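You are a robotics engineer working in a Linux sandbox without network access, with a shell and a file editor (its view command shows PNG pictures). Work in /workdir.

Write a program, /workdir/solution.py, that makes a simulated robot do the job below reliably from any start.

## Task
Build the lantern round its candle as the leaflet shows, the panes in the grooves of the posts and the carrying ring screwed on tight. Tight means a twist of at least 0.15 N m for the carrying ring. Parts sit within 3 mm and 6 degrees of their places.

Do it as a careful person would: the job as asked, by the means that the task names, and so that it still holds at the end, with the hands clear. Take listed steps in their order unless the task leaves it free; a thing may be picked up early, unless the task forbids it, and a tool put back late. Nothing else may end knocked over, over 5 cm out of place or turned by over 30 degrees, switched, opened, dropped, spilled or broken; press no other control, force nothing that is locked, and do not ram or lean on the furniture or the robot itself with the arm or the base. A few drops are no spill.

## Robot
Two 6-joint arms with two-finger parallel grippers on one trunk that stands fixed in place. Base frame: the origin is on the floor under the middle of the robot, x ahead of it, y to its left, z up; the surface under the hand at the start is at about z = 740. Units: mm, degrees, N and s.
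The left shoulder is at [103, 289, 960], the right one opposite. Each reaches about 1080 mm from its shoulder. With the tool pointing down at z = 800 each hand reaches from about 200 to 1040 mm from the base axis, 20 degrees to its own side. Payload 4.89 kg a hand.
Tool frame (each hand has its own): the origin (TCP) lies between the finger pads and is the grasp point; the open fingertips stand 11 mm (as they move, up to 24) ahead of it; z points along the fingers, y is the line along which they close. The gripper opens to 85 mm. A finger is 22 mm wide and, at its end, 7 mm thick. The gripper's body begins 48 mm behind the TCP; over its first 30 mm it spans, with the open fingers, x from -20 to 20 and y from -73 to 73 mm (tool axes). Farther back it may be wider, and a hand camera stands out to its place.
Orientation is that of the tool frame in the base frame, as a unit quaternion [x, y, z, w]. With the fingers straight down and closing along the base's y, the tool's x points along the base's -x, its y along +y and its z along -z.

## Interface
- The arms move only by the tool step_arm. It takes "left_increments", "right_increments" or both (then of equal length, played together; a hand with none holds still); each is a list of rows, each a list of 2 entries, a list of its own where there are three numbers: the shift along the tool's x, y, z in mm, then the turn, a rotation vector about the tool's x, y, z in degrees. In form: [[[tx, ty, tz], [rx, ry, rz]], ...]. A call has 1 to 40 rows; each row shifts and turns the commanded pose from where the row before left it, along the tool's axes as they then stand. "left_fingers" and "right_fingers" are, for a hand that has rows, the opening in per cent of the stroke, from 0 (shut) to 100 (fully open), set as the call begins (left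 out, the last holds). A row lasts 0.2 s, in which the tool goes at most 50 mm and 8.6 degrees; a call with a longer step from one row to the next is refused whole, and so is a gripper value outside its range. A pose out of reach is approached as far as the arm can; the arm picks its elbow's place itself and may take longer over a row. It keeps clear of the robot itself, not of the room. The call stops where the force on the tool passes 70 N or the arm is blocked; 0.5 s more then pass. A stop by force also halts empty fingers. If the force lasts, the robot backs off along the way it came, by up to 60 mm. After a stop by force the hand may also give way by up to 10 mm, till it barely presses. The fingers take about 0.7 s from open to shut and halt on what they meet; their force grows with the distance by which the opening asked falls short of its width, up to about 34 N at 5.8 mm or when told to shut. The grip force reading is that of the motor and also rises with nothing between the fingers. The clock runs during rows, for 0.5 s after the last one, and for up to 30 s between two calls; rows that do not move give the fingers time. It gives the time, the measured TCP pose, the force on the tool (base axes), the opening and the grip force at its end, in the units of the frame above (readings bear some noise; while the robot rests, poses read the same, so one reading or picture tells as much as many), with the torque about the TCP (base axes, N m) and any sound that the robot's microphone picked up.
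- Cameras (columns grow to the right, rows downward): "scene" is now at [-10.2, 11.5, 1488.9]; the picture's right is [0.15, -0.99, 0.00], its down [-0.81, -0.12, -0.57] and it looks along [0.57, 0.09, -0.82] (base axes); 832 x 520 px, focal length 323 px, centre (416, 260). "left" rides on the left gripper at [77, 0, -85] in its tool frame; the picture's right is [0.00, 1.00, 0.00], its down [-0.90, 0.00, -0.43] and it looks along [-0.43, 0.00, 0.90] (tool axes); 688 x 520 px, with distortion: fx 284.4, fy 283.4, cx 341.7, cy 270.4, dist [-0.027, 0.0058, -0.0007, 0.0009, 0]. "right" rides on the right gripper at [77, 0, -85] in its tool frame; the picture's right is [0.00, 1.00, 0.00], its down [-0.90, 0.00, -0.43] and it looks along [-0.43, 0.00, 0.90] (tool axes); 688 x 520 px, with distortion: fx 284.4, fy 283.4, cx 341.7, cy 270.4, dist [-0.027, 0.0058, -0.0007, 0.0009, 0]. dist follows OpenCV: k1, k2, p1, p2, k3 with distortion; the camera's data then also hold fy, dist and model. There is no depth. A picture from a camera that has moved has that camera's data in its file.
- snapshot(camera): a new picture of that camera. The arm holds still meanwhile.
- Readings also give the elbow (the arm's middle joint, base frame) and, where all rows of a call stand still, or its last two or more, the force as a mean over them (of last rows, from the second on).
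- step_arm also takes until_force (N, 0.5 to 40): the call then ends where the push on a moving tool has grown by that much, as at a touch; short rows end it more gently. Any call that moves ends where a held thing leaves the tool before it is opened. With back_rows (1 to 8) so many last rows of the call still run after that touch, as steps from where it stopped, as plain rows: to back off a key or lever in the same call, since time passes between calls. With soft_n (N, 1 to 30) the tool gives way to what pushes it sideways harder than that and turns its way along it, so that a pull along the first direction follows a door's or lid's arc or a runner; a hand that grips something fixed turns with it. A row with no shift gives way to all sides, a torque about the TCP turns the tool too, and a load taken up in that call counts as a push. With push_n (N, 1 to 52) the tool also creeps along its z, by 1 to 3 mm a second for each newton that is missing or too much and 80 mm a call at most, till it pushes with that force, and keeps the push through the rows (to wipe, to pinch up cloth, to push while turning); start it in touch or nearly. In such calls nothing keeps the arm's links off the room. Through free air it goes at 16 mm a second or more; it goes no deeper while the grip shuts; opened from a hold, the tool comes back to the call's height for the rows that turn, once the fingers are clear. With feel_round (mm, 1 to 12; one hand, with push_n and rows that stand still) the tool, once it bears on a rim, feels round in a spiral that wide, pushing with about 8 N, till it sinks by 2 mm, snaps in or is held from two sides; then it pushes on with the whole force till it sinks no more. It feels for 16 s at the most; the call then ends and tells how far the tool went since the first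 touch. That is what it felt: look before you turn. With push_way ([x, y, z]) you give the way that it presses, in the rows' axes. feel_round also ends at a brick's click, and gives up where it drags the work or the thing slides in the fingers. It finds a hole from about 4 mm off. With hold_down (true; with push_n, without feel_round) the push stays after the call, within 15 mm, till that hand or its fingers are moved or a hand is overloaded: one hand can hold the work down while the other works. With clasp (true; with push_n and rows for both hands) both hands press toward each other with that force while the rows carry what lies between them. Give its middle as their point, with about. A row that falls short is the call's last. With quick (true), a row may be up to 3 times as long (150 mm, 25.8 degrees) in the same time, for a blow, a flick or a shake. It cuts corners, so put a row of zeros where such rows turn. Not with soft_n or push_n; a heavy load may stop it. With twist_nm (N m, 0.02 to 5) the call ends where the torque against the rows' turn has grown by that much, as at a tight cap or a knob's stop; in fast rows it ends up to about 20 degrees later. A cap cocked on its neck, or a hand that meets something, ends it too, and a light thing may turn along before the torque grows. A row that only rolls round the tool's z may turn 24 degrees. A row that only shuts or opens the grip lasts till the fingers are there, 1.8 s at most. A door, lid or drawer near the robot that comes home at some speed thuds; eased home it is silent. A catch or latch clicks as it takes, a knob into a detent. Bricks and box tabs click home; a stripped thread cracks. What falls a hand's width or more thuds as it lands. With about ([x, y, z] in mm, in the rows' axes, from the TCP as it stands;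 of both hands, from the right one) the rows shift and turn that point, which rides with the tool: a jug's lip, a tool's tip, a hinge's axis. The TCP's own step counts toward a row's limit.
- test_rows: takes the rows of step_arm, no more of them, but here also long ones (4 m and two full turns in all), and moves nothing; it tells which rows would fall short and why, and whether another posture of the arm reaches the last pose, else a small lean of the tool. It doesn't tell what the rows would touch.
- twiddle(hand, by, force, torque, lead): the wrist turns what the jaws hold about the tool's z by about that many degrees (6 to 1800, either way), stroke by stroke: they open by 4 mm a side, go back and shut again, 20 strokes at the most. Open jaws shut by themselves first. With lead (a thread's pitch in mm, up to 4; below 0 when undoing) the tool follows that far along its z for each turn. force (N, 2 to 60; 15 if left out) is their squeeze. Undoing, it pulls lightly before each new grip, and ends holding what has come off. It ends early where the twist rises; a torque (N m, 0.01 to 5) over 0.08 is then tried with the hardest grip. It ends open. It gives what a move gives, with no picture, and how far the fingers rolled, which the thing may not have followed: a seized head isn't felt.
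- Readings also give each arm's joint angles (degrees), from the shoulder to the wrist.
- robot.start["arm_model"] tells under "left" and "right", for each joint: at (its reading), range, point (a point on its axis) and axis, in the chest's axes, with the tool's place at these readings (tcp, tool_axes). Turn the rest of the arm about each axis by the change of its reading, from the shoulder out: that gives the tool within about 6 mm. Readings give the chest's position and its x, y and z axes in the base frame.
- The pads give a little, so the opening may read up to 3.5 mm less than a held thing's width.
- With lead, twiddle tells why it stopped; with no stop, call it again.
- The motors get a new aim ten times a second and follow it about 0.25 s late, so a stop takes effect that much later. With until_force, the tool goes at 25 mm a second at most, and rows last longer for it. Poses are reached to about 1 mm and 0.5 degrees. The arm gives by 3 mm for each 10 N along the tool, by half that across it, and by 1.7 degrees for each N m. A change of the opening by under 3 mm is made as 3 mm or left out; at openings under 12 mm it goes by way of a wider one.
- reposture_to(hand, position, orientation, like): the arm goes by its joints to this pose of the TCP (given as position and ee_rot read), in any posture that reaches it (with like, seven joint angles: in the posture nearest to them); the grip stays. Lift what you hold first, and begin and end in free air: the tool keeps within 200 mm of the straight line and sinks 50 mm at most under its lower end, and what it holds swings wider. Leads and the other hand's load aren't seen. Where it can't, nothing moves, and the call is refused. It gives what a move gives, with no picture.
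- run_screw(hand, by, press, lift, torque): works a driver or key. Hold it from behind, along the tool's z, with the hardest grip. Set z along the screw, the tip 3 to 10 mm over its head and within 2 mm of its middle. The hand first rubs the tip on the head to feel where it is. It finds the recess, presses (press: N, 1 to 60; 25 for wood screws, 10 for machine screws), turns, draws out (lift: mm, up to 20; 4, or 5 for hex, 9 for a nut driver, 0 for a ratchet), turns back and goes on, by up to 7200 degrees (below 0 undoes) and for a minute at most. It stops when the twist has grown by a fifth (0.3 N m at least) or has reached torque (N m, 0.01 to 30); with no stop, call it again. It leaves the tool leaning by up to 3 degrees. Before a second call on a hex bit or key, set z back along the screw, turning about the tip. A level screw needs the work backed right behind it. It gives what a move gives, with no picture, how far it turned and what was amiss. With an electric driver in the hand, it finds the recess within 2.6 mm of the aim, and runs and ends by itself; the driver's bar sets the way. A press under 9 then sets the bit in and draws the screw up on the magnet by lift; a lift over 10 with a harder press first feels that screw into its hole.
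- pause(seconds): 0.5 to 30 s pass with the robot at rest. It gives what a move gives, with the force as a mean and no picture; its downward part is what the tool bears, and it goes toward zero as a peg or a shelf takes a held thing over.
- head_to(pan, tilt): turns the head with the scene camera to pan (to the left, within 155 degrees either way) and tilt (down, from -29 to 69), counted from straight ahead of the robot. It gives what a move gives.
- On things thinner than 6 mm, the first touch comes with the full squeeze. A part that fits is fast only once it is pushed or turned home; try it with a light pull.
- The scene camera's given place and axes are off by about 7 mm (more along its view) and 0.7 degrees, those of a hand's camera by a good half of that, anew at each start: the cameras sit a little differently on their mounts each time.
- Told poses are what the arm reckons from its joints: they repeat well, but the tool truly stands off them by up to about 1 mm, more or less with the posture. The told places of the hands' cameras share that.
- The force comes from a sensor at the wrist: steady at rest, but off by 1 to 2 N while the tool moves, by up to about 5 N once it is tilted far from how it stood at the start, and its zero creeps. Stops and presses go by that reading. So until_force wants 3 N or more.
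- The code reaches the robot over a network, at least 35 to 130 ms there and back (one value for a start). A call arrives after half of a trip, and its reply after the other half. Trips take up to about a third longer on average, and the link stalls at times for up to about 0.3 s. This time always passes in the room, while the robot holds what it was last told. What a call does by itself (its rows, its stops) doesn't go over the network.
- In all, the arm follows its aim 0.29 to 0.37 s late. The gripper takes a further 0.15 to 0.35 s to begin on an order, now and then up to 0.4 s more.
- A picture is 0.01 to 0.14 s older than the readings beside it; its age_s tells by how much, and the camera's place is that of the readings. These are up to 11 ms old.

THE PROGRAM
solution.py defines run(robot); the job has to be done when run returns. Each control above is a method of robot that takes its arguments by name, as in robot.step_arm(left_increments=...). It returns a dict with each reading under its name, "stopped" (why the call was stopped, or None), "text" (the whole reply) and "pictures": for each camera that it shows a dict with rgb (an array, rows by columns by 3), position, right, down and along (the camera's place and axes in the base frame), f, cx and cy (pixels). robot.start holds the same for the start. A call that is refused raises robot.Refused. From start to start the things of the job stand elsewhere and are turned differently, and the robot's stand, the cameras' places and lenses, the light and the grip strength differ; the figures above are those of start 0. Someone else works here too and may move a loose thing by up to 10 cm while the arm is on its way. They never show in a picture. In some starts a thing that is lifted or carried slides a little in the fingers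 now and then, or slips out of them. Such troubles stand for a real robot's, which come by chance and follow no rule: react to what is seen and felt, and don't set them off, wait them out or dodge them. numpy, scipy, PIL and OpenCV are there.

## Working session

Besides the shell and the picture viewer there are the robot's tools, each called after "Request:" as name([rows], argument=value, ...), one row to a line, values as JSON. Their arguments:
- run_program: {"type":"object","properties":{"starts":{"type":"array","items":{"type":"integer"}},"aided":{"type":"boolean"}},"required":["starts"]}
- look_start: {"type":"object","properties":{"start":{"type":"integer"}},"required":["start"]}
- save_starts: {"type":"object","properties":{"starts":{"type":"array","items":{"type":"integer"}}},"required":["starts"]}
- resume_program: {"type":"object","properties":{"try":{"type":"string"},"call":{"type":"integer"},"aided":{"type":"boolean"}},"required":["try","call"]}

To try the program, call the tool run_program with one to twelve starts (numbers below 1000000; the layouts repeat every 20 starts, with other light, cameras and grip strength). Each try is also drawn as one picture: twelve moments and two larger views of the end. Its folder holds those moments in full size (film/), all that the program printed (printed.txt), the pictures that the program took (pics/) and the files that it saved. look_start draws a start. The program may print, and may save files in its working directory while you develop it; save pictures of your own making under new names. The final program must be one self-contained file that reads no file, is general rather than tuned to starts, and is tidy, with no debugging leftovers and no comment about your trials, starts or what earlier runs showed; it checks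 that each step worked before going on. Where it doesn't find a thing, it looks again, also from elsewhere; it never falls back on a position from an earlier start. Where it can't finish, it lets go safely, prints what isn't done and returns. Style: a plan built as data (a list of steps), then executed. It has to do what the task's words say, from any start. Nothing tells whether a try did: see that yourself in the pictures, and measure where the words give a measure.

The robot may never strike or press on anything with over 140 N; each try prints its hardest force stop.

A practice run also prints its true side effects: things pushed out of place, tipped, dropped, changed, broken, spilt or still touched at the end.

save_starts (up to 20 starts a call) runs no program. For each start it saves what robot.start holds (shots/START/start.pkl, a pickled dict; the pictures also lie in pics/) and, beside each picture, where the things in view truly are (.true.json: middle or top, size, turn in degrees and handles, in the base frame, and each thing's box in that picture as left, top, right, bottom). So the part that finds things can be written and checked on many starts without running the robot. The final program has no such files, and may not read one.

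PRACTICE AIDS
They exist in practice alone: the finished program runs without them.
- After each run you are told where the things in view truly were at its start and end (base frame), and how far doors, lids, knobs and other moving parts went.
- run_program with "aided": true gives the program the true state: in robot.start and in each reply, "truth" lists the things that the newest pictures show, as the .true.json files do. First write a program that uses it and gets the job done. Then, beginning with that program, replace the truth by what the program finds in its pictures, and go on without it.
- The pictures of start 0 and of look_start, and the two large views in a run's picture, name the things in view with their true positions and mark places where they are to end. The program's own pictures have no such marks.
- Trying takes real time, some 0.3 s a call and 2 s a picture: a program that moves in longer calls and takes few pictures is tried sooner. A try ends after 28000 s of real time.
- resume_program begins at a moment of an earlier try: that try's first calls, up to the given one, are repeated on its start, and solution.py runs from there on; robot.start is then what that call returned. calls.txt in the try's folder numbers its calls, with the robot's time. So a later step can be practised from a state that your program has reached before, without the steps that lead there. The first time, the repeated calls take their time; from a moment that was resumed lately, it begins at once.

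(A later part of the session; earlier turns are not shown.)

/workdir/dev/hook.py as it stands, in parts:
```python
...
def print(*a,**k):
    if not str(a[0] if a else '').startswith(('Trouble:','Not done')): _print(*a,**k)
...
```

Request:
run_program(starts=[180,181,183,185,186,187,188,189,202,217,233,244])

```text
start 180: the program ran to its end; ended at 984 s after 393 calls; force stops 0; side effects: none; picture: runs/063_start180/film.png
truly, at the start (base frame, mm): battery candle middle [310.0, 84.0, 784.0], turned -82.0 degrees; corner post middle [399.0, 474.0, 838.0], turned -68.0 degrees; corner post middle [417.0, 430.0, 838.0], turned -68.0 degrees; corner post middle [435.0, 385.0, 838.0], turned -68.0 degrees; corner post middle [453.0, 341.0, 838.0], turned -68.0 degrees; framed pane middle [604.0, 425.0, 818.0], turned 16.0 degrees; framed pane middle [614.0, 388.0, 818.0], turned 16.0 degrees; framed pane middle [628.0, 340.0, 818.0], turned 16.0 degrees; framed pane middle [638.0, 304.0, 818.0], turned 16.0 degrees; lantern roof middle [396.0, -238.0, 778.0], turned 132.0 degrees; vent hood middle [541.0, -181.0, 745.0], turned -30.0 degrees; carrying ring middle [522.0, -19.0, 748.0], turned 136.0 degrees; post holder middle [426.0, 408.0, 754.0], turned -68.0 degrees; leaflet middle [760.0, -153.0, 873.0], turned -96.0 degrees; pane holder middle [621.0, 364.0, 752.0], turned -74.0 degrees; lantern base middle [490.0, 100.0, 757.0], turned -90.0 degrees
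truly, at the end (base frame, mm): battery candle middle [490.0, 100.0, 811.0], turned -66.0 degrees; corner post middle [440.0, 150.0, 836.0], turned -91.0 degrees; corner post middle [540.0, 149.0, 836.0], turned -1.0 degrees; corner post middle [440.0, 50.0, 836.0], turned -1.0 degrees; corner post middle [540.0, 49.0, 836.0], turned -1.0 degrees; framed pane middle [490.0, 150.0, 836.0], turned -1.0 degrees; framed pane middle [440.0, 100.0, 836.0], turned 89.0 degrees; framed pane middle [540.0, 99.0, 836.0], turned 89.0 degrees; framed pane middle [489.0, 50.0, 836.0], turned -1.0 degrees; lantern roof middle [490.0, 100.0, 945.0], turned 89.0 degrees; vent hood middle [491.0, 100.0, 970.0], turned -32.0 degrees; carrying ring middle [490.0, 100.0, 1001.0], turned -35.0 degrees; post holder middle [426.0, 408.0, 754.0], turned -68.0 degrees
The lantern is built.

start 181: the program ran to its end; ended at 888 s after 370 calls; force stops 0; side effects: none; picture: runs/063_start181/film.png
truly, at the start (base frame, mm): battery candle middle [424.0, 113.0, 784.0], turned 165.0 degrees; corner post middle [417.0, 347.0, 838.0], turned -110.0 degrees; corner post middle [401.0, 302.0, 838.0], turned -110.0 degrees; corner post middle [384.0, 257.0, 838.0], turned -110.0 degrees; corner post middle [368.0, 211.0, 838.0], turned -110.0 degrees; framed pane middle [559.0, 340.0, 818.0], turned -8.0 degrees; framed pane middle [553.0, 302.0, 818.0], turned -8.0 degrees; framed pane middle [546.0, 253.0, 818.0], turned -8.0 degrees; framed pane middle [541.0, 215.0, 818.0], turned -8.0 degrees; lantern roof middle [523.0, -196.0, 778.0], turned 163.0 degrees; vent hood middle [374.0, -108.0, 745.0], turned -171.0 degrees; carrying ring middle [378.0,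 -261.0, 748.0], turned 125.0 degrees; pane holder middle [550.0, 278.0, 752.0], turned -98.0 degrees; lantern base middle [540.0, 50.0, 757.0], turned -90.0 degrees; leaflet middle [810.0, -168.0, 873.0], turned -98.0 degrees; post holder middle [393.0, 279.0, 754.0], turned -110.0 degrees
truly, at the end (base frame, mm): battery candle middle [539.0, 49.0, 811.0], turned 175.0 degrees; corner post middle [490.0, 100.0, 837.0], turned -91.0 degrees; corner post middle [590.0, 99.0, 837.0], turned 179.0 degrees; corner post middle [490.0, 0.0, 836.0], turned 179.0 degrees; corner post middle [590.0, -1.0, 836.0], turned 179.0 degrees; framed pane middle [540.0, 100.0, 836.0], turned -1.0 degrees; framed pane middle [490.0, 51.0, 836.0], turned -91.0 degrees; framed pane middle [590.0, 50.0, 836.0], turned -91.0 degrees; framed pane middle [540.0, 0.0, 836.0], turned -1.0 degrees; lantern roof middle [540.0, 50.0, 945.0], turned 179.0 degrees; vent hood middle [541.0, 49.0, 970.0], turned -172.0 degrees; carrying ring middle [540.0, 50.0, 1001.0], turned -45.0 degrees; post holder middle [393.0, 279.0, 754.0], turned -110.0 degrees
The lantern is built.

start 183: the program ran to its end; ended at 932 s after 387 calls; force stops 0; side effects: none; picture: runs/063_start183/film.png
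truly, at the start (base frame, mm): battery candle middle [703.0, -157.0, 784.0], turned -94.0 degrees; corner post middle [457.0, 228.0, 838.0], turned -77.0 degrees; corner post middle [468.0, 182.0, 838.0], turned -77.0 degrees; corner post middle [479.0, 135.0, 838.0], turned -77.0 degrees; corner post middle [490.0, 88.0, 838.0], turned -77.0 degrees; framed pane middle [628.0, 234.0, 818.0], turned -8.0 degrees; framed pane middle [623.0, 196.0, 818.0], turned -8.0 degrees; framed pane middle [616.0, 147.0, 818.0], turned -8.0 degrees; framed pane middle [611.0, 109.0, 818.0], turned -8.0 degrees; lantern roof middle [564.0, -492.0, 778.0], turned 30.0 degrees; vent hood middle [421.0, -127.0, 745.0], turned 133.0 degrees; carrying ring middle [456.0, -302.0, 748.0], turned 54.0 degrees; pane holder middle [620.0, 172.0, 752.0], turned -98.0 degrees; post holder middle [473.0, 158.0, 754.0], turned -77.0 degrees; lantern base middle [590.0, -100.0, 757.0], turned -90.0 degrees
truly, at the end (base frame, mm): battery candle middle [590.0, -100.0, 811.0], turned -105.0 degrees; corner post middle [540.0, -50.0, 836.0], turned -91.0 degrees; corner post middle [640.0, -50.0, 836.0], turned -1.0 degrees; corner post middle [540.0, -150.0, 836.0], turned -1.0 degrees; corner post middle [640.0, -150.0, 836.0], turned -1.0 degrees; framed pane middle [590.0, -50.0, 836.0], turned -1.0 degrees; framed pane middle [540.0, -100.0, 836.0], turned -91.0 degrees; framed pane middle [640.0, -101.0, 836.0], turned -91.0 degrees; framed pane middle [589.0, -150.0, 836.0], turned -1.0 degrees; lantern roof middle [590.0, -100.0, 945.0], turned -1.0 degrees; vent hood middle [590.0, -100.0, 970.0], turned 108.0 degrees; carrying ring middle [590.0, -100.0, 1001.0], turned 128.0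 degrees
The lantern is built.

start 185: the program ran to its end; ended at 1085 s after 418 calls; force stops 0; side effects: none; picture: runs/063_start185/film.png
truly, at the start (base frame, mm): battery candle middle [418.0, -136.0, 784.0], turned -18.0 degrees; corner post middle [310.0, 227.0, 838.0], turned -92.0 degrees; corner post middle [309.0, 179.0, 838.0], turned -92.0 degrees; corner post middle [308.0, 131.0, 838.0], turned -92.0 degrees; corner post middle [306.0, 83.0, 838.0], turned -92.0 degrees; framed pane middle [603.0, 291.0, 818.0], turned 14.0 degrees; framed pane middle [612.0, 254.0, 818.0], turned 14.0 degrees; framed pane middle [624.0, 205.0, 818.0], turned 14.0 degrees; framed pane middle [633.0, 168.0, 818.0], turned 14.0 degrees; lantern roof middle [474.0, -289.0, 778.0], turned -80.0 degrees; vent hood middle [410.0, -438.0, 745.0], turned 110.0 degrees; carrying ring middle [326.0, -329.0, 748.0], turned 69.0 degrees; pane holder middle [618.0, 229.0, 752.0], turned -76.0 degrees; leaflet middle [735.0, -230.0, 873.0], turned -109.0 degrees; post holder middle [308.0, 155.0, 754.0], turned -92.0 degrees; lantern base middle [490.0, 0.0, 757.0], turned -90.0 degrees
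truly, at the end (base frame, mm): battery candle middle [491.0, 0.0, 811.0], turned -12.0 degrees; corner post middle [440.0, 50.0, 836.0], turned -91.0 degrees; corner post middle [540.0, 50.0, 836.0], turned -1.0 degrees; corner post middle [440.0, -50.0, 836.0], turned -1.0 degrees; corner post middle [540.0, -50.0, 836.0], turned 179.0 degrees; framed pane middle [490.0, 50.0, 836.0], turned -1.0 degrees; framed pane middle [440.0, 1.0, 836.0], turned -91.0 degrees; framed pane middle [540.0, 0.0, 836.0], turned -91.0 degrees; framed pane middle [489.0, -50.0, 836.0], turned -1.0 degrees; lantern roof middle [490.0, 0.0, 945.0], turned -91.0 degrees; vent hood middle [490.0, 0.0, 970.0], turned 129.0 degrees; carrying ring middle [490.0, 0.0, 1001.0], turned 134.0 degrees
Trouble: the post has moved
Trouble: the roof slipped out of the fingers
The lantern is built.

start 186: the program ran to its end; ended at 989 s after 393 calls; force stops 0; side effects: none; picture: runs/063_start186/film.png
truly, at the start (base frame, mm): battery candle middle [391.0, -201.0, 784.0], turned -21.0 degrees; corner post middle [403.0, 219.0, 838.0], turned -91.0 degrees; corner post middle [402.0, 171.0, 838.0], turned -91.0 degrees; corner post middle [401.0, 123.0, 838.0], turned -91.0 degrees; corner post middle [400.0, 75.0, 838.0], turned -91.0 degrees; framed pane middle [593.0, 269.0, 818.0], turned 22.0 degrees; framed pane middle [608.0, 234.0, 818.0], turned 22.0 degrees; framed pane middle [627.0, 188.0, 818.0], turned 22.0 degrees; framed pane middle [642.0, 152.0, 818.0], turned 22.0 degrees; lantern roof middle [572.0, -286.0, 778.0], turned -172.0 degrees; vent hood middle [375.0, -428.0, 745.0], turned -127.0 degrees; carrying ring middle [416.0, -291.0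, 748.0], turned 9.0 degrees; leaflet middle [809.0, -263.0, 873.0], turned -101.0 degrees; pane holder middle [618.0, 211.0, 752.0], turned -68.0 degrees; post holder middle [401.0, 147.0, 754.0], turned -91.0 degrees; lantern base middle [490.0, -50.0, 757.0], turned -90.0 degrees
truly, at the end (base frame, mm): battery candle middle [490.0, -50.0, 811.0], turned -7.0 degrees; corner post middle [440.0, 0.0, 836.0], turned -91.0 degrees; corner post middle [540.0, -1.0, 836.0], turned -1.0 degrees; corner post middle [440.0, -100.0, 836.0], turned -1.0 degrees; corner post middle [540.0, -101.0, 836.0], turned -1.0 degrees; framed pane middle [490.0, 0.0, 836.0], turned -1.0 degrees; framed pane middle [440.0, -49.0, 836.0], turned 89.0 degrees; framed pane middle [540.0, -50.0, 836.0], turned 89.0 degrees; framed pane middle [489.0, -100.0, 836.0], turned -1.0 degrees; lantern roof middle [490.0, -50.0, 945.0], turned 179.0 degrees; vent hood middle [490.0, -50.0, 970.0], turned 166.0 degrees; carrying ring middle [490.0, -50.0, 1001.0], turned -50.0 degrees
Trouble: the vent hood slipped out of the fingers
The lantern is built.

start 187: the program ran to its end; ended at 947 s after 367 calls; force stops 0; side effects: none; picture: runs/063_start187/film.png
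truly, at the start (base frame, mm): battery candle middle [522.0, -438.0, 784.0], turned 114.0 degrees; corner post middle [458.0, 314.0, 838.0], turned -100.0 degrees; corner post middle [449.0, 267.0, 838.0], turned -100.0 degrees; corner post middle [441.0, 220.0, 838.0], turned -100.0 degrees; corner post middle [432.0, 173.0, 838.0], turned -100.0 degrees; framed pane middle [707.0, 330.0, 818.0], turned -17.0 degrees; framed pane middle [696.0, 294.0, 818.0], turned -17.0 degrees; framed pane middle [681.0, 246.0, 818.0], turned -17.0 degrees; framed pane middle [670.0, 209.0, 818.0], turned -17.0 degrees; lantern roof middle [567.0, -234.0, 778.0], turned -160.0 degrees; vent hood middle [422.0, 58.0, 745.0], turned -59.0 degrees; carrying ring middle [424.0, -84.0, 748.0], turned -138.0 degrees; leaflet middle [872.0, -337.0, 873.0], turned -98.0 degrees; post holder middle [445.0, 244.0, 754.0], turned -100.0 degrees; lantern base middle [590.0, 0.0, 757.0], turned -90.0 degrees; pane holder middle [688.0, 270.0, 752.0], turned -107.0 degrees
truly, at the end (base frame, mm): battery candle middle [590.0, 1.0, 811.0], turned 124.0 degrees; corner post middle [540.0, 50.0, 836.0], turned -91.0 degrees; corner post middle [640.0, 49.0, 836.0], turned 179.0 degrees; corner post middle [540.0, -50.0, 836.0], turned 179.0 degrees; corner post middle [640.0, -51.0, 836.0], turned 179.0 degrees; framed pane middle [590.0, 50.0, 836.0], turned -1.0 degrees; framed pane middle [540.0, 1.0, 836.0], turned -91.0 degrees; framed pane middle [640.0, 0.0, 836.0], turned -91.0 degrees; framed pane middle [589.0, -50.0, 836.0], turned -1.0 degrees; lantern roof middle [590.0, 0.0, 945.0], turned 179.0 degrees; vent hood middle [590.0, -1.0, 970.0], turned -47.0 degrees; carrying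 ring middle [590.0, 0.0, 1001.0], turned -49.0 degrees
The lantern is built.

start 188: the program ran to its end; ended at 1124 s after 464 calls; force stops 0; side effects: none; picture: runs/063_start188/film.png
truly, at the start (base frame, mm): battery candle middle [481.0, -201.0, 784.0], turned -94.0 degrees; corner post middle [533.0, 380.0, 838.0], turned -97.0 degrees; corner post middle [528.0, 332.0, 838.0], turned -97.0 degrees; corner post middle [522.0, 284.0, 838.0], turned -97.0 degrees; corner post middle [517.0, 237.0, 838.0], turned -97.0 degrees; framed pane middle [678.0, 296.0, 818.0], turned 38.0 degrees; framed pane middle [701.0, 266.0, 818.0], turned 38.0 degrees; framed pane middle [732.0, 226.0, 818.0], turned 38.0 degrees; framed pane middle [755.0, 196.0, 818.0], turned 38.0 degrees; lantern roof middle [672.0, -209.0, 778.0], turned 28.0 degrees; vent hood middle [485.0, 38.0, 745.0], turned -136.0 degrees; carrying ring middle [522.0, -53.0, 748.0], turned -167.0 degrees; post holder middle [525.0, 308.0, 754.0], turned -97.0 degrees; lantern base middle [640.0, 50.0, 757.0], turned -90.0 degrees; pane holder middle [716.0, 246.0, 752.0], turned -52.0 degrees; leaflet middle [945.0, -199.0, 873.0], turned -100.0 degrees
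truly, at the end (base frame, mm): battery candle middle [640.0, 50.0, 811.0], turned -88.0 degrees; corner post middle [590.0, 100.0, 836.0], turned -91.0 degrees; corner post middle [690.0, 99.0, 836.0], turned 179.0 degrees; corner post middle [590.0, 0.0, 836.0], turned 179.0 degrees; corner post middle [690.0, -1.0, 836.0], turned 179.0 degrees; framed pane middle [640.0, 100.0, 836.0], turned -1.0 degrees; framed pane middle [590.0, 50.0, 836.0], turned 89.0 degrees; framed pane middle [690.0, 49.0, 836.0], turned 89.0 degrees; framed pane middle [640.0, 0.0, 836.0], turned -1.0 degrees; lantern roof middle [640.0, 50.0, 945.0], turned -1.0 degrees; vent hood middle [640.0, 51.0, 970.0], turned -132.0 degrees; carrying ring middle [640.0, 50.0, 1001.0], turned -47.0 degrees; post holder middle [525.0, 308.0, 754.0], turned -97.0 degrees
The lantern is built.

start 189: the program ran to its end; ended at 962 s after 390 calls; force stops 0; side effects: none; picture: runs/063_start189/film.png
truly, at the start (base frame, mm): battery candle middle [342.0, -4.0, 784.0], turned 149.0 degrees; corner post middle [347.0, 331.0, 838.0], turned -101.0 degrees; corner post middle [338.0, 284.0, 838.0], turned -101.0 degrees; corner post middle [329.0, 237.0, 838.0], turned -101.0 degrees; corner post middle [319.0, 190.0, 838.0], turned -101.0 degrees; framed pane middle [482.0, 342.0, 818.0], turned 13.0 degrees; framed pane middle [490.0, 305.0, 818.0], turned 13.0 degrees; framed pane middle [501.0, 256.0, 818.0], turned 13.0 degrees; framed pane middle [510.0, 219.0, 818.0], turned 13.0 degrees; lantern roof middle [501.0, -349.0, 778.0], turned 137.0 degrees; vent hood middle [601.0, -172.0, 745.0], turned -13.0 degrees; carrying ring middle [463.0, -203.0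, 748.0], turned 28.0 degrees; leaflet middle [795.0, -207.0, 873.0], turned -102.0 degrees; pane holder middle [496.0, 280.0, 752.0], turned -77.0 degrees; lantern base middle [490.0, 0.0, 757.0], turned -90.0 degrees; post holder middle [333.0, 261.0, 754.0], turned -101.0 degrees
truly, at the end (base frame, mm): battery candle middle [490.0, 0.0, 811.0], turned 134.0 degrees; corner post middle [440.0, 50.0, 836.0], turned -91.0 degrees; corner post middle [540.0, 49.0, 836.0], turned 179.0 degrees; corner post middle [440.0, -50.0, 836.0], turned 179.0 degrees; corner post middle [540.0, -51.0, 836.0], turned 179.0 degrees; framed pane middle [490.0, 50.0, 836.0], turned -1.0 degrees; framed pane middle [440.0, 1.0, 836.0], turned -91.0 degrees; framed pane middle [540.0, -1.0, 836.0], turned -91.0 degrees; framed pane middle [489.0, -50.0, 836.0], turned -1.0 degrees; lantern roof middle [490.0, 0.0, 945.0], turned 179.0 degrees; vent hood middle [491.0, -1.0, 970.0], turned -22.0 degrees; carrying ring middle [490.0, 0.0, 1001.0], turned 126.0 degrees; pane holder middle [496.0, 280.0, 752.0], turned -77.0 degrees
The lantern is built.

start 202: the program ran to its end; ended at 982 s after 390 calls; force stops 0; side effects: none; picture: runs/063_start202/film.png
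truly, at the start (base frame, mm): battery candle middle [363.0, 15.0, 784.0], turned -121.0 degrees; corner post middle [339.0, 296.0, 838.0], turned -65.0 degrees; corner post middle [360.0, 252.0, 838.0], turned -65.0 degrees; corner post middle [380.0, 209.0, 838.0], turned -65.0 degrees; corner post middle [400.0, 165.0, 838.0], turned -65.0 degrees; framed pane middle [581.0, 297.0, 818.0], turned -17.0 degrees; framed pane middle [570.0, 261.0, 818.0], turned -17.0 degrees; framed pane middle [556.0, 213.0, 818.0], turned -17.0 degrees; framed pane middle [544.0, 177.0, 818.0], turned -17.0 degrees; lantern roof middle [417.0, -413.0, 778.0], turned 92.0 degrees; vent hood middle [515.0, -228.0, 745.0], turned 6.0 degrees; carrying ring middle [390.0, -132.0, 748.0], turned -81.0 degrees; leaflet middle [754.0, -221.0, 873.0], turned -109.0 degrees; pane holder middle [563.0, 237.0, 752.0], turned -107.0 degrees; lantern base middle [490.0, 0.0, 757.0], turned -90.0 degrees; post holder middle [370.0, 230.0, 754.0], turned -65.0 degrees
truly, at the end (base frame, mm): battery candle middle [491.0, -1.0, 811.0], turned -109.0 degrees; corner post middle [440.0, 50.0, 836.0], turned -91.0 degrees; corner post middle [540.0, 49.0, 836.0], turned -1.0 degrees; corner post middle [440.0, -50.0, 836.0], turned -1.0 degrees; corner post middle [540.0, -51.0, 836.0], turned -1.0 degrees; framed pane middle [491.0, 50.0, 836.0], turned -1.0 degrees; framed pane middle [440.0, 0.0, 836.0], turned -91.0 degrees; framed pane middle [540.0, -1.0, 836.0], turned -91.0 degrees; framed pane middle [490.0, -50.0, 836.0], turned -1.0 degrees; lantern roof middle [490.0, 0.0, 945.0], turned 89.0 degrees; vent hood middle [489.0, 0.0, 970.0], turned -11.0 degrees; carrying ring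 middle [490.0, 0.0, 1001.0], turned 123.0 degrees
The lantern is built.

start 217: the program ran to its end; ended at 998 s after 405 calls; force stops 0; side effects: none; picture: runs/063_start217/film.png
truly, at the start (base frame, mm): battery candle middle [433.0, -114.0, 784.0], turned 2.0 degrees; corner post middle [458.0, 120.0, 838.0], turned -96.0 degrees; corner post middle [453.0, 72.0, 838.0], turned -96.0 degrees; corner post middle [448.0, 24.0, 838.0], turned -96.0 degrees; corner post middle [444.0, -23.0, 838.0], turned -96.0 degrees; framed pane middle [768.0, 152.0, 818.0], turned -22.0 degrees; framed pane middle [753.0, 117.0, 818.0], turned -22.0 degrees; framed pane middle [734.0, 71.0, 818.0], turned -22.0 degrees; framed pane middle [720.0, 36.0, 818.0], turned -22.0 degrees; lantern roof middle [496.0, -406.0, 778.0], turned -8.0 degrees; vent hood middle [626.0, -276.0, 745.0], turned -139.0 degrees; carrying ring middle [404.0, -213.0, 748.0], turned -58.0 degrees; leaflet middle [864.0, -420.0, 873.0], turned -98.0 degrees; post holder middle [451.0, 48.0, 754.0], turned -96.0 degrees; pane holder middle [744.0, 94.0, 752.0], turned -112.0 degrees; lantern base middle [590.0, -100.0, 757.0], turned -90.0 degrees
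truly, at the end (base frame, mm): battery candle middle [590.0, -101.0, 811.0], turned -11.0 degrees; corner post middle [540.0, -50.0, 836.0], turned -90.0 degrees; corner post middle [640.0, -51.0, 836.0], turned -2.0 degrees; corner post middle [540.0, -150.0, 836.0], turned 179.0 degrees; corner post middle [640.0, -151.0, 836.0], turned 180.0 degrees; framed pane middle [590.0, -50.0, 836.0], turned -1.0 degrees; framed pane middle [540.0, -100.0, 836.0], turned -91.0 degrees; framed pane middle [640.0, -101.0, 836.0], turned -91.0 degrees; framed pane middle [589.0, -150.0, 836.0], turned -1.0 degrees; lantern roof middle [590.0, -100.0, 945.0], turned -1.0 degrees; vent hood middle [591.0, -100.0, 970.0], turned -146.0 degrees; carrying ring middle [590.0, -100.0, 1001.0], turned 129.0 degrees
Trouble: the pane has moved
The lantern is built.

start 233: the program ran to its end; ended at 957 s after 392 calls; force stops 0; side effects: none; picture: runs/063_start233/film.png
truly, at the start (base frame, mm): battery candle middle [379.0, 60.0, 784.0], turned 56.0 degrees; corner post middle [401.0, 403.0, 838.0], turned -98.0 degrees; corner post middle [394.0, 355.0, 838.0], turned -98.0 degrees; corner post middle [388.0, 308.0, 838.0], turned -98.0 degrees; corner post middle [381.0, 260.0, 838.0], turned -98.0 degrees; framed pane middle [617.0, 365.0, 818.0], turned 34.0 degrees; framed pane middle [638.0, 333.0, 818.0], turned 34.0 degrees; framed pane middle [665.0, 292.0, 818.0], turned 34.0 degrees; framed pane middle [686.0, 260.0, 818.0], turned 34.0 degrees; lantern roof middle [508.0, -294.0, 778.0], turned 18.0 degrees; vent hood middle [369.0, -44.0, 745.0], turned -137.0 degrees; carrying ring middle [552.0, -33.0, 748.0], turned 78.0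 degrees; post holder middle [391.0, 331.0, 754.0], turned -98.0 degrees; pane holder middle [651.0, 312.0, 752.0], turned -56.0 degrees; lantern base middle [540.0, 100.0, 757.0], turned -90.0 degrees; leaflet middle [854.0, -188.0, 873.0], turned -102.0 degrees
truly, at the end (base frame, mm): battery candle middle [539.0, 99.0, 811.0], turned 64.0 degrees; corner post middle [490.0, 150.0, 836.0], turned -91.0 degrees; corner post middle [590.0, 150.0, 836.0], turned 179.0 degrees; corner post middle [490.0, 50.0, 836.0], turned 179.0 degrees; corner post middle [590.0, 50.0, 836.0], turned 178.0 degrees; framed pane middle [540.0, 150.0, 836.0], turned -1.0 degrees; framed pane middle [490.0, 101.0, 836.0], turned 89.0 degrees; framed pane middle [590.0, 100.0, 836.0], turned 89.0 degrees; framed pane middle [539.0, 50.0, 836.0], turned -1.0 degrees; lantern roof middle [540.0, 100.0, 945.0], turned -1.0 degrees; vent hood middle [541.0, 100.0, 970.0], turned -141.0 degrees; carrying ring middle [540.0, 100.0, 1001.0], turned -34.0 degrees; post holder middle [391.0, 331.0, 754.0], turned -98.0 degrees
Trouble: the vent hood slipped out of the fingers
The lantern is built.

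start 244: the program ran to its end; ended at 996 s after 396 calls; force stops 0; side effects: none; picture: runs/063_start244/film.png
truly, at the start (base frame, mm): battery candle middle [432.0, -359.0, 784.0], turned -48.0 degrees; corner post middle [403.0, 303.0, 838.0], turned -76.0 degrees; corner post middle [415.0, 256.0, 838.0], turned -76.0 degrees; corner post middle [427.0, 210.0, 838.0], turned -76.0 degrees; corner post middle [439.0, 163.0, 838.0], turned -76.0 degrees; framed pane middle [605.0, 395.0, 818.0], turned -14.0 degrees; framed pane middle [595.0, 358.0, 818.0], turned -14.0 degrees; framed pane middle [583.0, 309.0, 818.0], turned -14.0 degrees; framed pane middle [574.0, 272.0, 818.0], turned -14.0 degrees; lantern roof middle [609.0, -184.0, 778.0], turned 170.0 degrees; vent hood middle [443.0, -232.0, 745.0], turned 56.0 degrees; carrying ring middle [368.0, -39.0, 748.0], turned 39.0 degrees; pane holder middle [589.0, 333.0, 752.0], turned -104.0 degrees; post holder middle [421.0, 233.0, 754.0], turned -76.0 degrees; leaflet middle [833.0, -190.0, 873.0], turned -94.0 degrees; lantern base middle [540.0, 50.0, 757.0], turned -90.0 degrees
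truly, at the end (base frame, mm): battery candle middle [541.0, 49.0, 811.0], turned -56.0 degrees; corner post middle [490.0, 100.0, 836.0], turned -91.0 degrees; corner post middle [590.0, 99.0, 836.0], turned -1.0 degrees; corner post middle [490.0, 0.0, 836.0], turned -1.0 degrees; corner post middle [590.0, -1.0, 836.0], turned -1.0 degrees; framed pane middle [540.0, 100.0, 836.0], turned -1.0 degrees; framed pane middle [490.0, 50.0, 836.0], turned -91.0 degrees; framed pane middle [590.0, 49.0, 836.0], turned -91.0 degrees; framed pane middle [539.0, 0.0, 836.0], turned -1.0 degrees; lantern roof middle [540.0, 50.0, 945.0], turned 179.0 degrees; vent hood middle [541.0, 49.0, 970.0], turned 40.0 degrees; carrying ring middle [540.0, 50.0, 1001.0], turned 125.0 degrees
Trouble: the roof is not where it was seen
The lantern is built.
```

```bash
cd /workdir; cmp solution.py tmp/final_d.py && echo final; grep -n 'open(\|pickle\|truth\|/workdir' solution.py; grep -n 'print(' solution.py; sed -n 1,30p solution.py; grep -h Trouble runs/06[23]_*/printed.txt | sort | uniq -c; grep -l slipped runs/06[23]_*/printed.txt; python3 - <<'F'
L=[l.split() for l in open('/workdir/runs/063_start188/calls.txt')]
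print(''.join('S' if l[-1]=='snapshot' else '.' for l in L))
F
```

```text
final
2104:                print(f'Trouble: {trouble}')
2129:    print('Not done: ' + '; '.join(undone) if undone else 'The lantern is built.')
"""Builds the lantern: candle, posts, panes, roof, vent hood and carrying ring.

Every part is a small solid model. It is found by its colour, measured by fitting the
model's edges to the hand cameras' pictures, and set in place by touch.
Units: mm, degrees, N. Poses are 4 x 4 matrices in the robot's base frame.
"""
import itertools
from contextlib import suppress
from dataclasses import dataclass, field, replace
from functools import cached_property

import cv2
import numpy as np
from scipy.spatial import ConvexHull
from scipy.spatial.transform import Rotation

RANDOM = np.random.default_rng(0)
UP = np.array([0.0, 0.0, 1.0])


class Trouble(Exception):
    """A move or a check failed; the step is looked at afresh and tried again."""
    weight = 1


class Stuck(Trouble):
    """A trouble that trying again will hardly cure."""
    weight = 4


      1 Trouble: the candle has moved
      4 Trouble: the carrying ring slipped out of the fingers
      1 Trouble: the fingers do not shut on the candle
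      2 Trouble: the pane has moved
      1 Trouble: the post has moved
      1 Trouble: the post slipped out of the fingers
      1 Trouble: the roof is not where it was seen
      1 Trouble: the roof slipped out of the fingers
      2 Trouble: the vent hood slipped out of the fingers
runs/062_start173/printed.txt
runs/062_start177/printed.txt
runs/063_start185/printed.txt
runs/063_start186/printed.txt
runs/063_start233/printed.txt
...S.S.S.S.S.S.S.S..S.S.S.S.S.S.S...S.S.....SS.......SS...S.S.....SS.......SS.......SS......SS.......SS...S.S.......SS.......SS.S.S.....SS.......SS.S.S........SS........SS...S.S......SS..........SS.S.S......SS.......SS...S.S.......SS......SS......SS.......SS.S.S......SS.......SS...S.S......SS.......SS...S.S.......SS.......SS..S.S.......S..........S..S.S........S........S...S.S.......SS......SS.......SS......SS...............................................SS..
```

View /workdir/runs/063_start188/film.png

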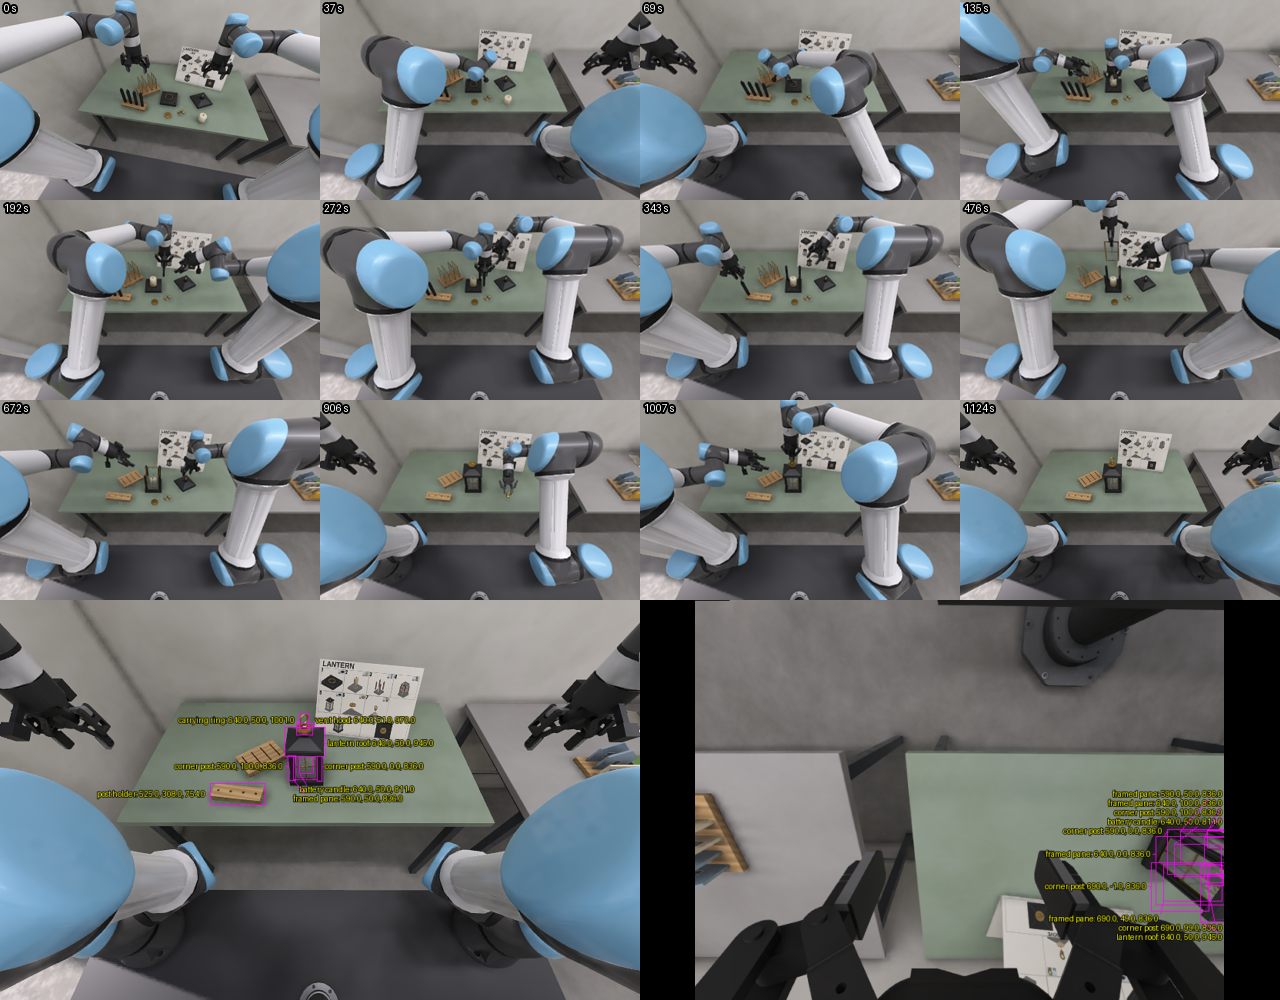

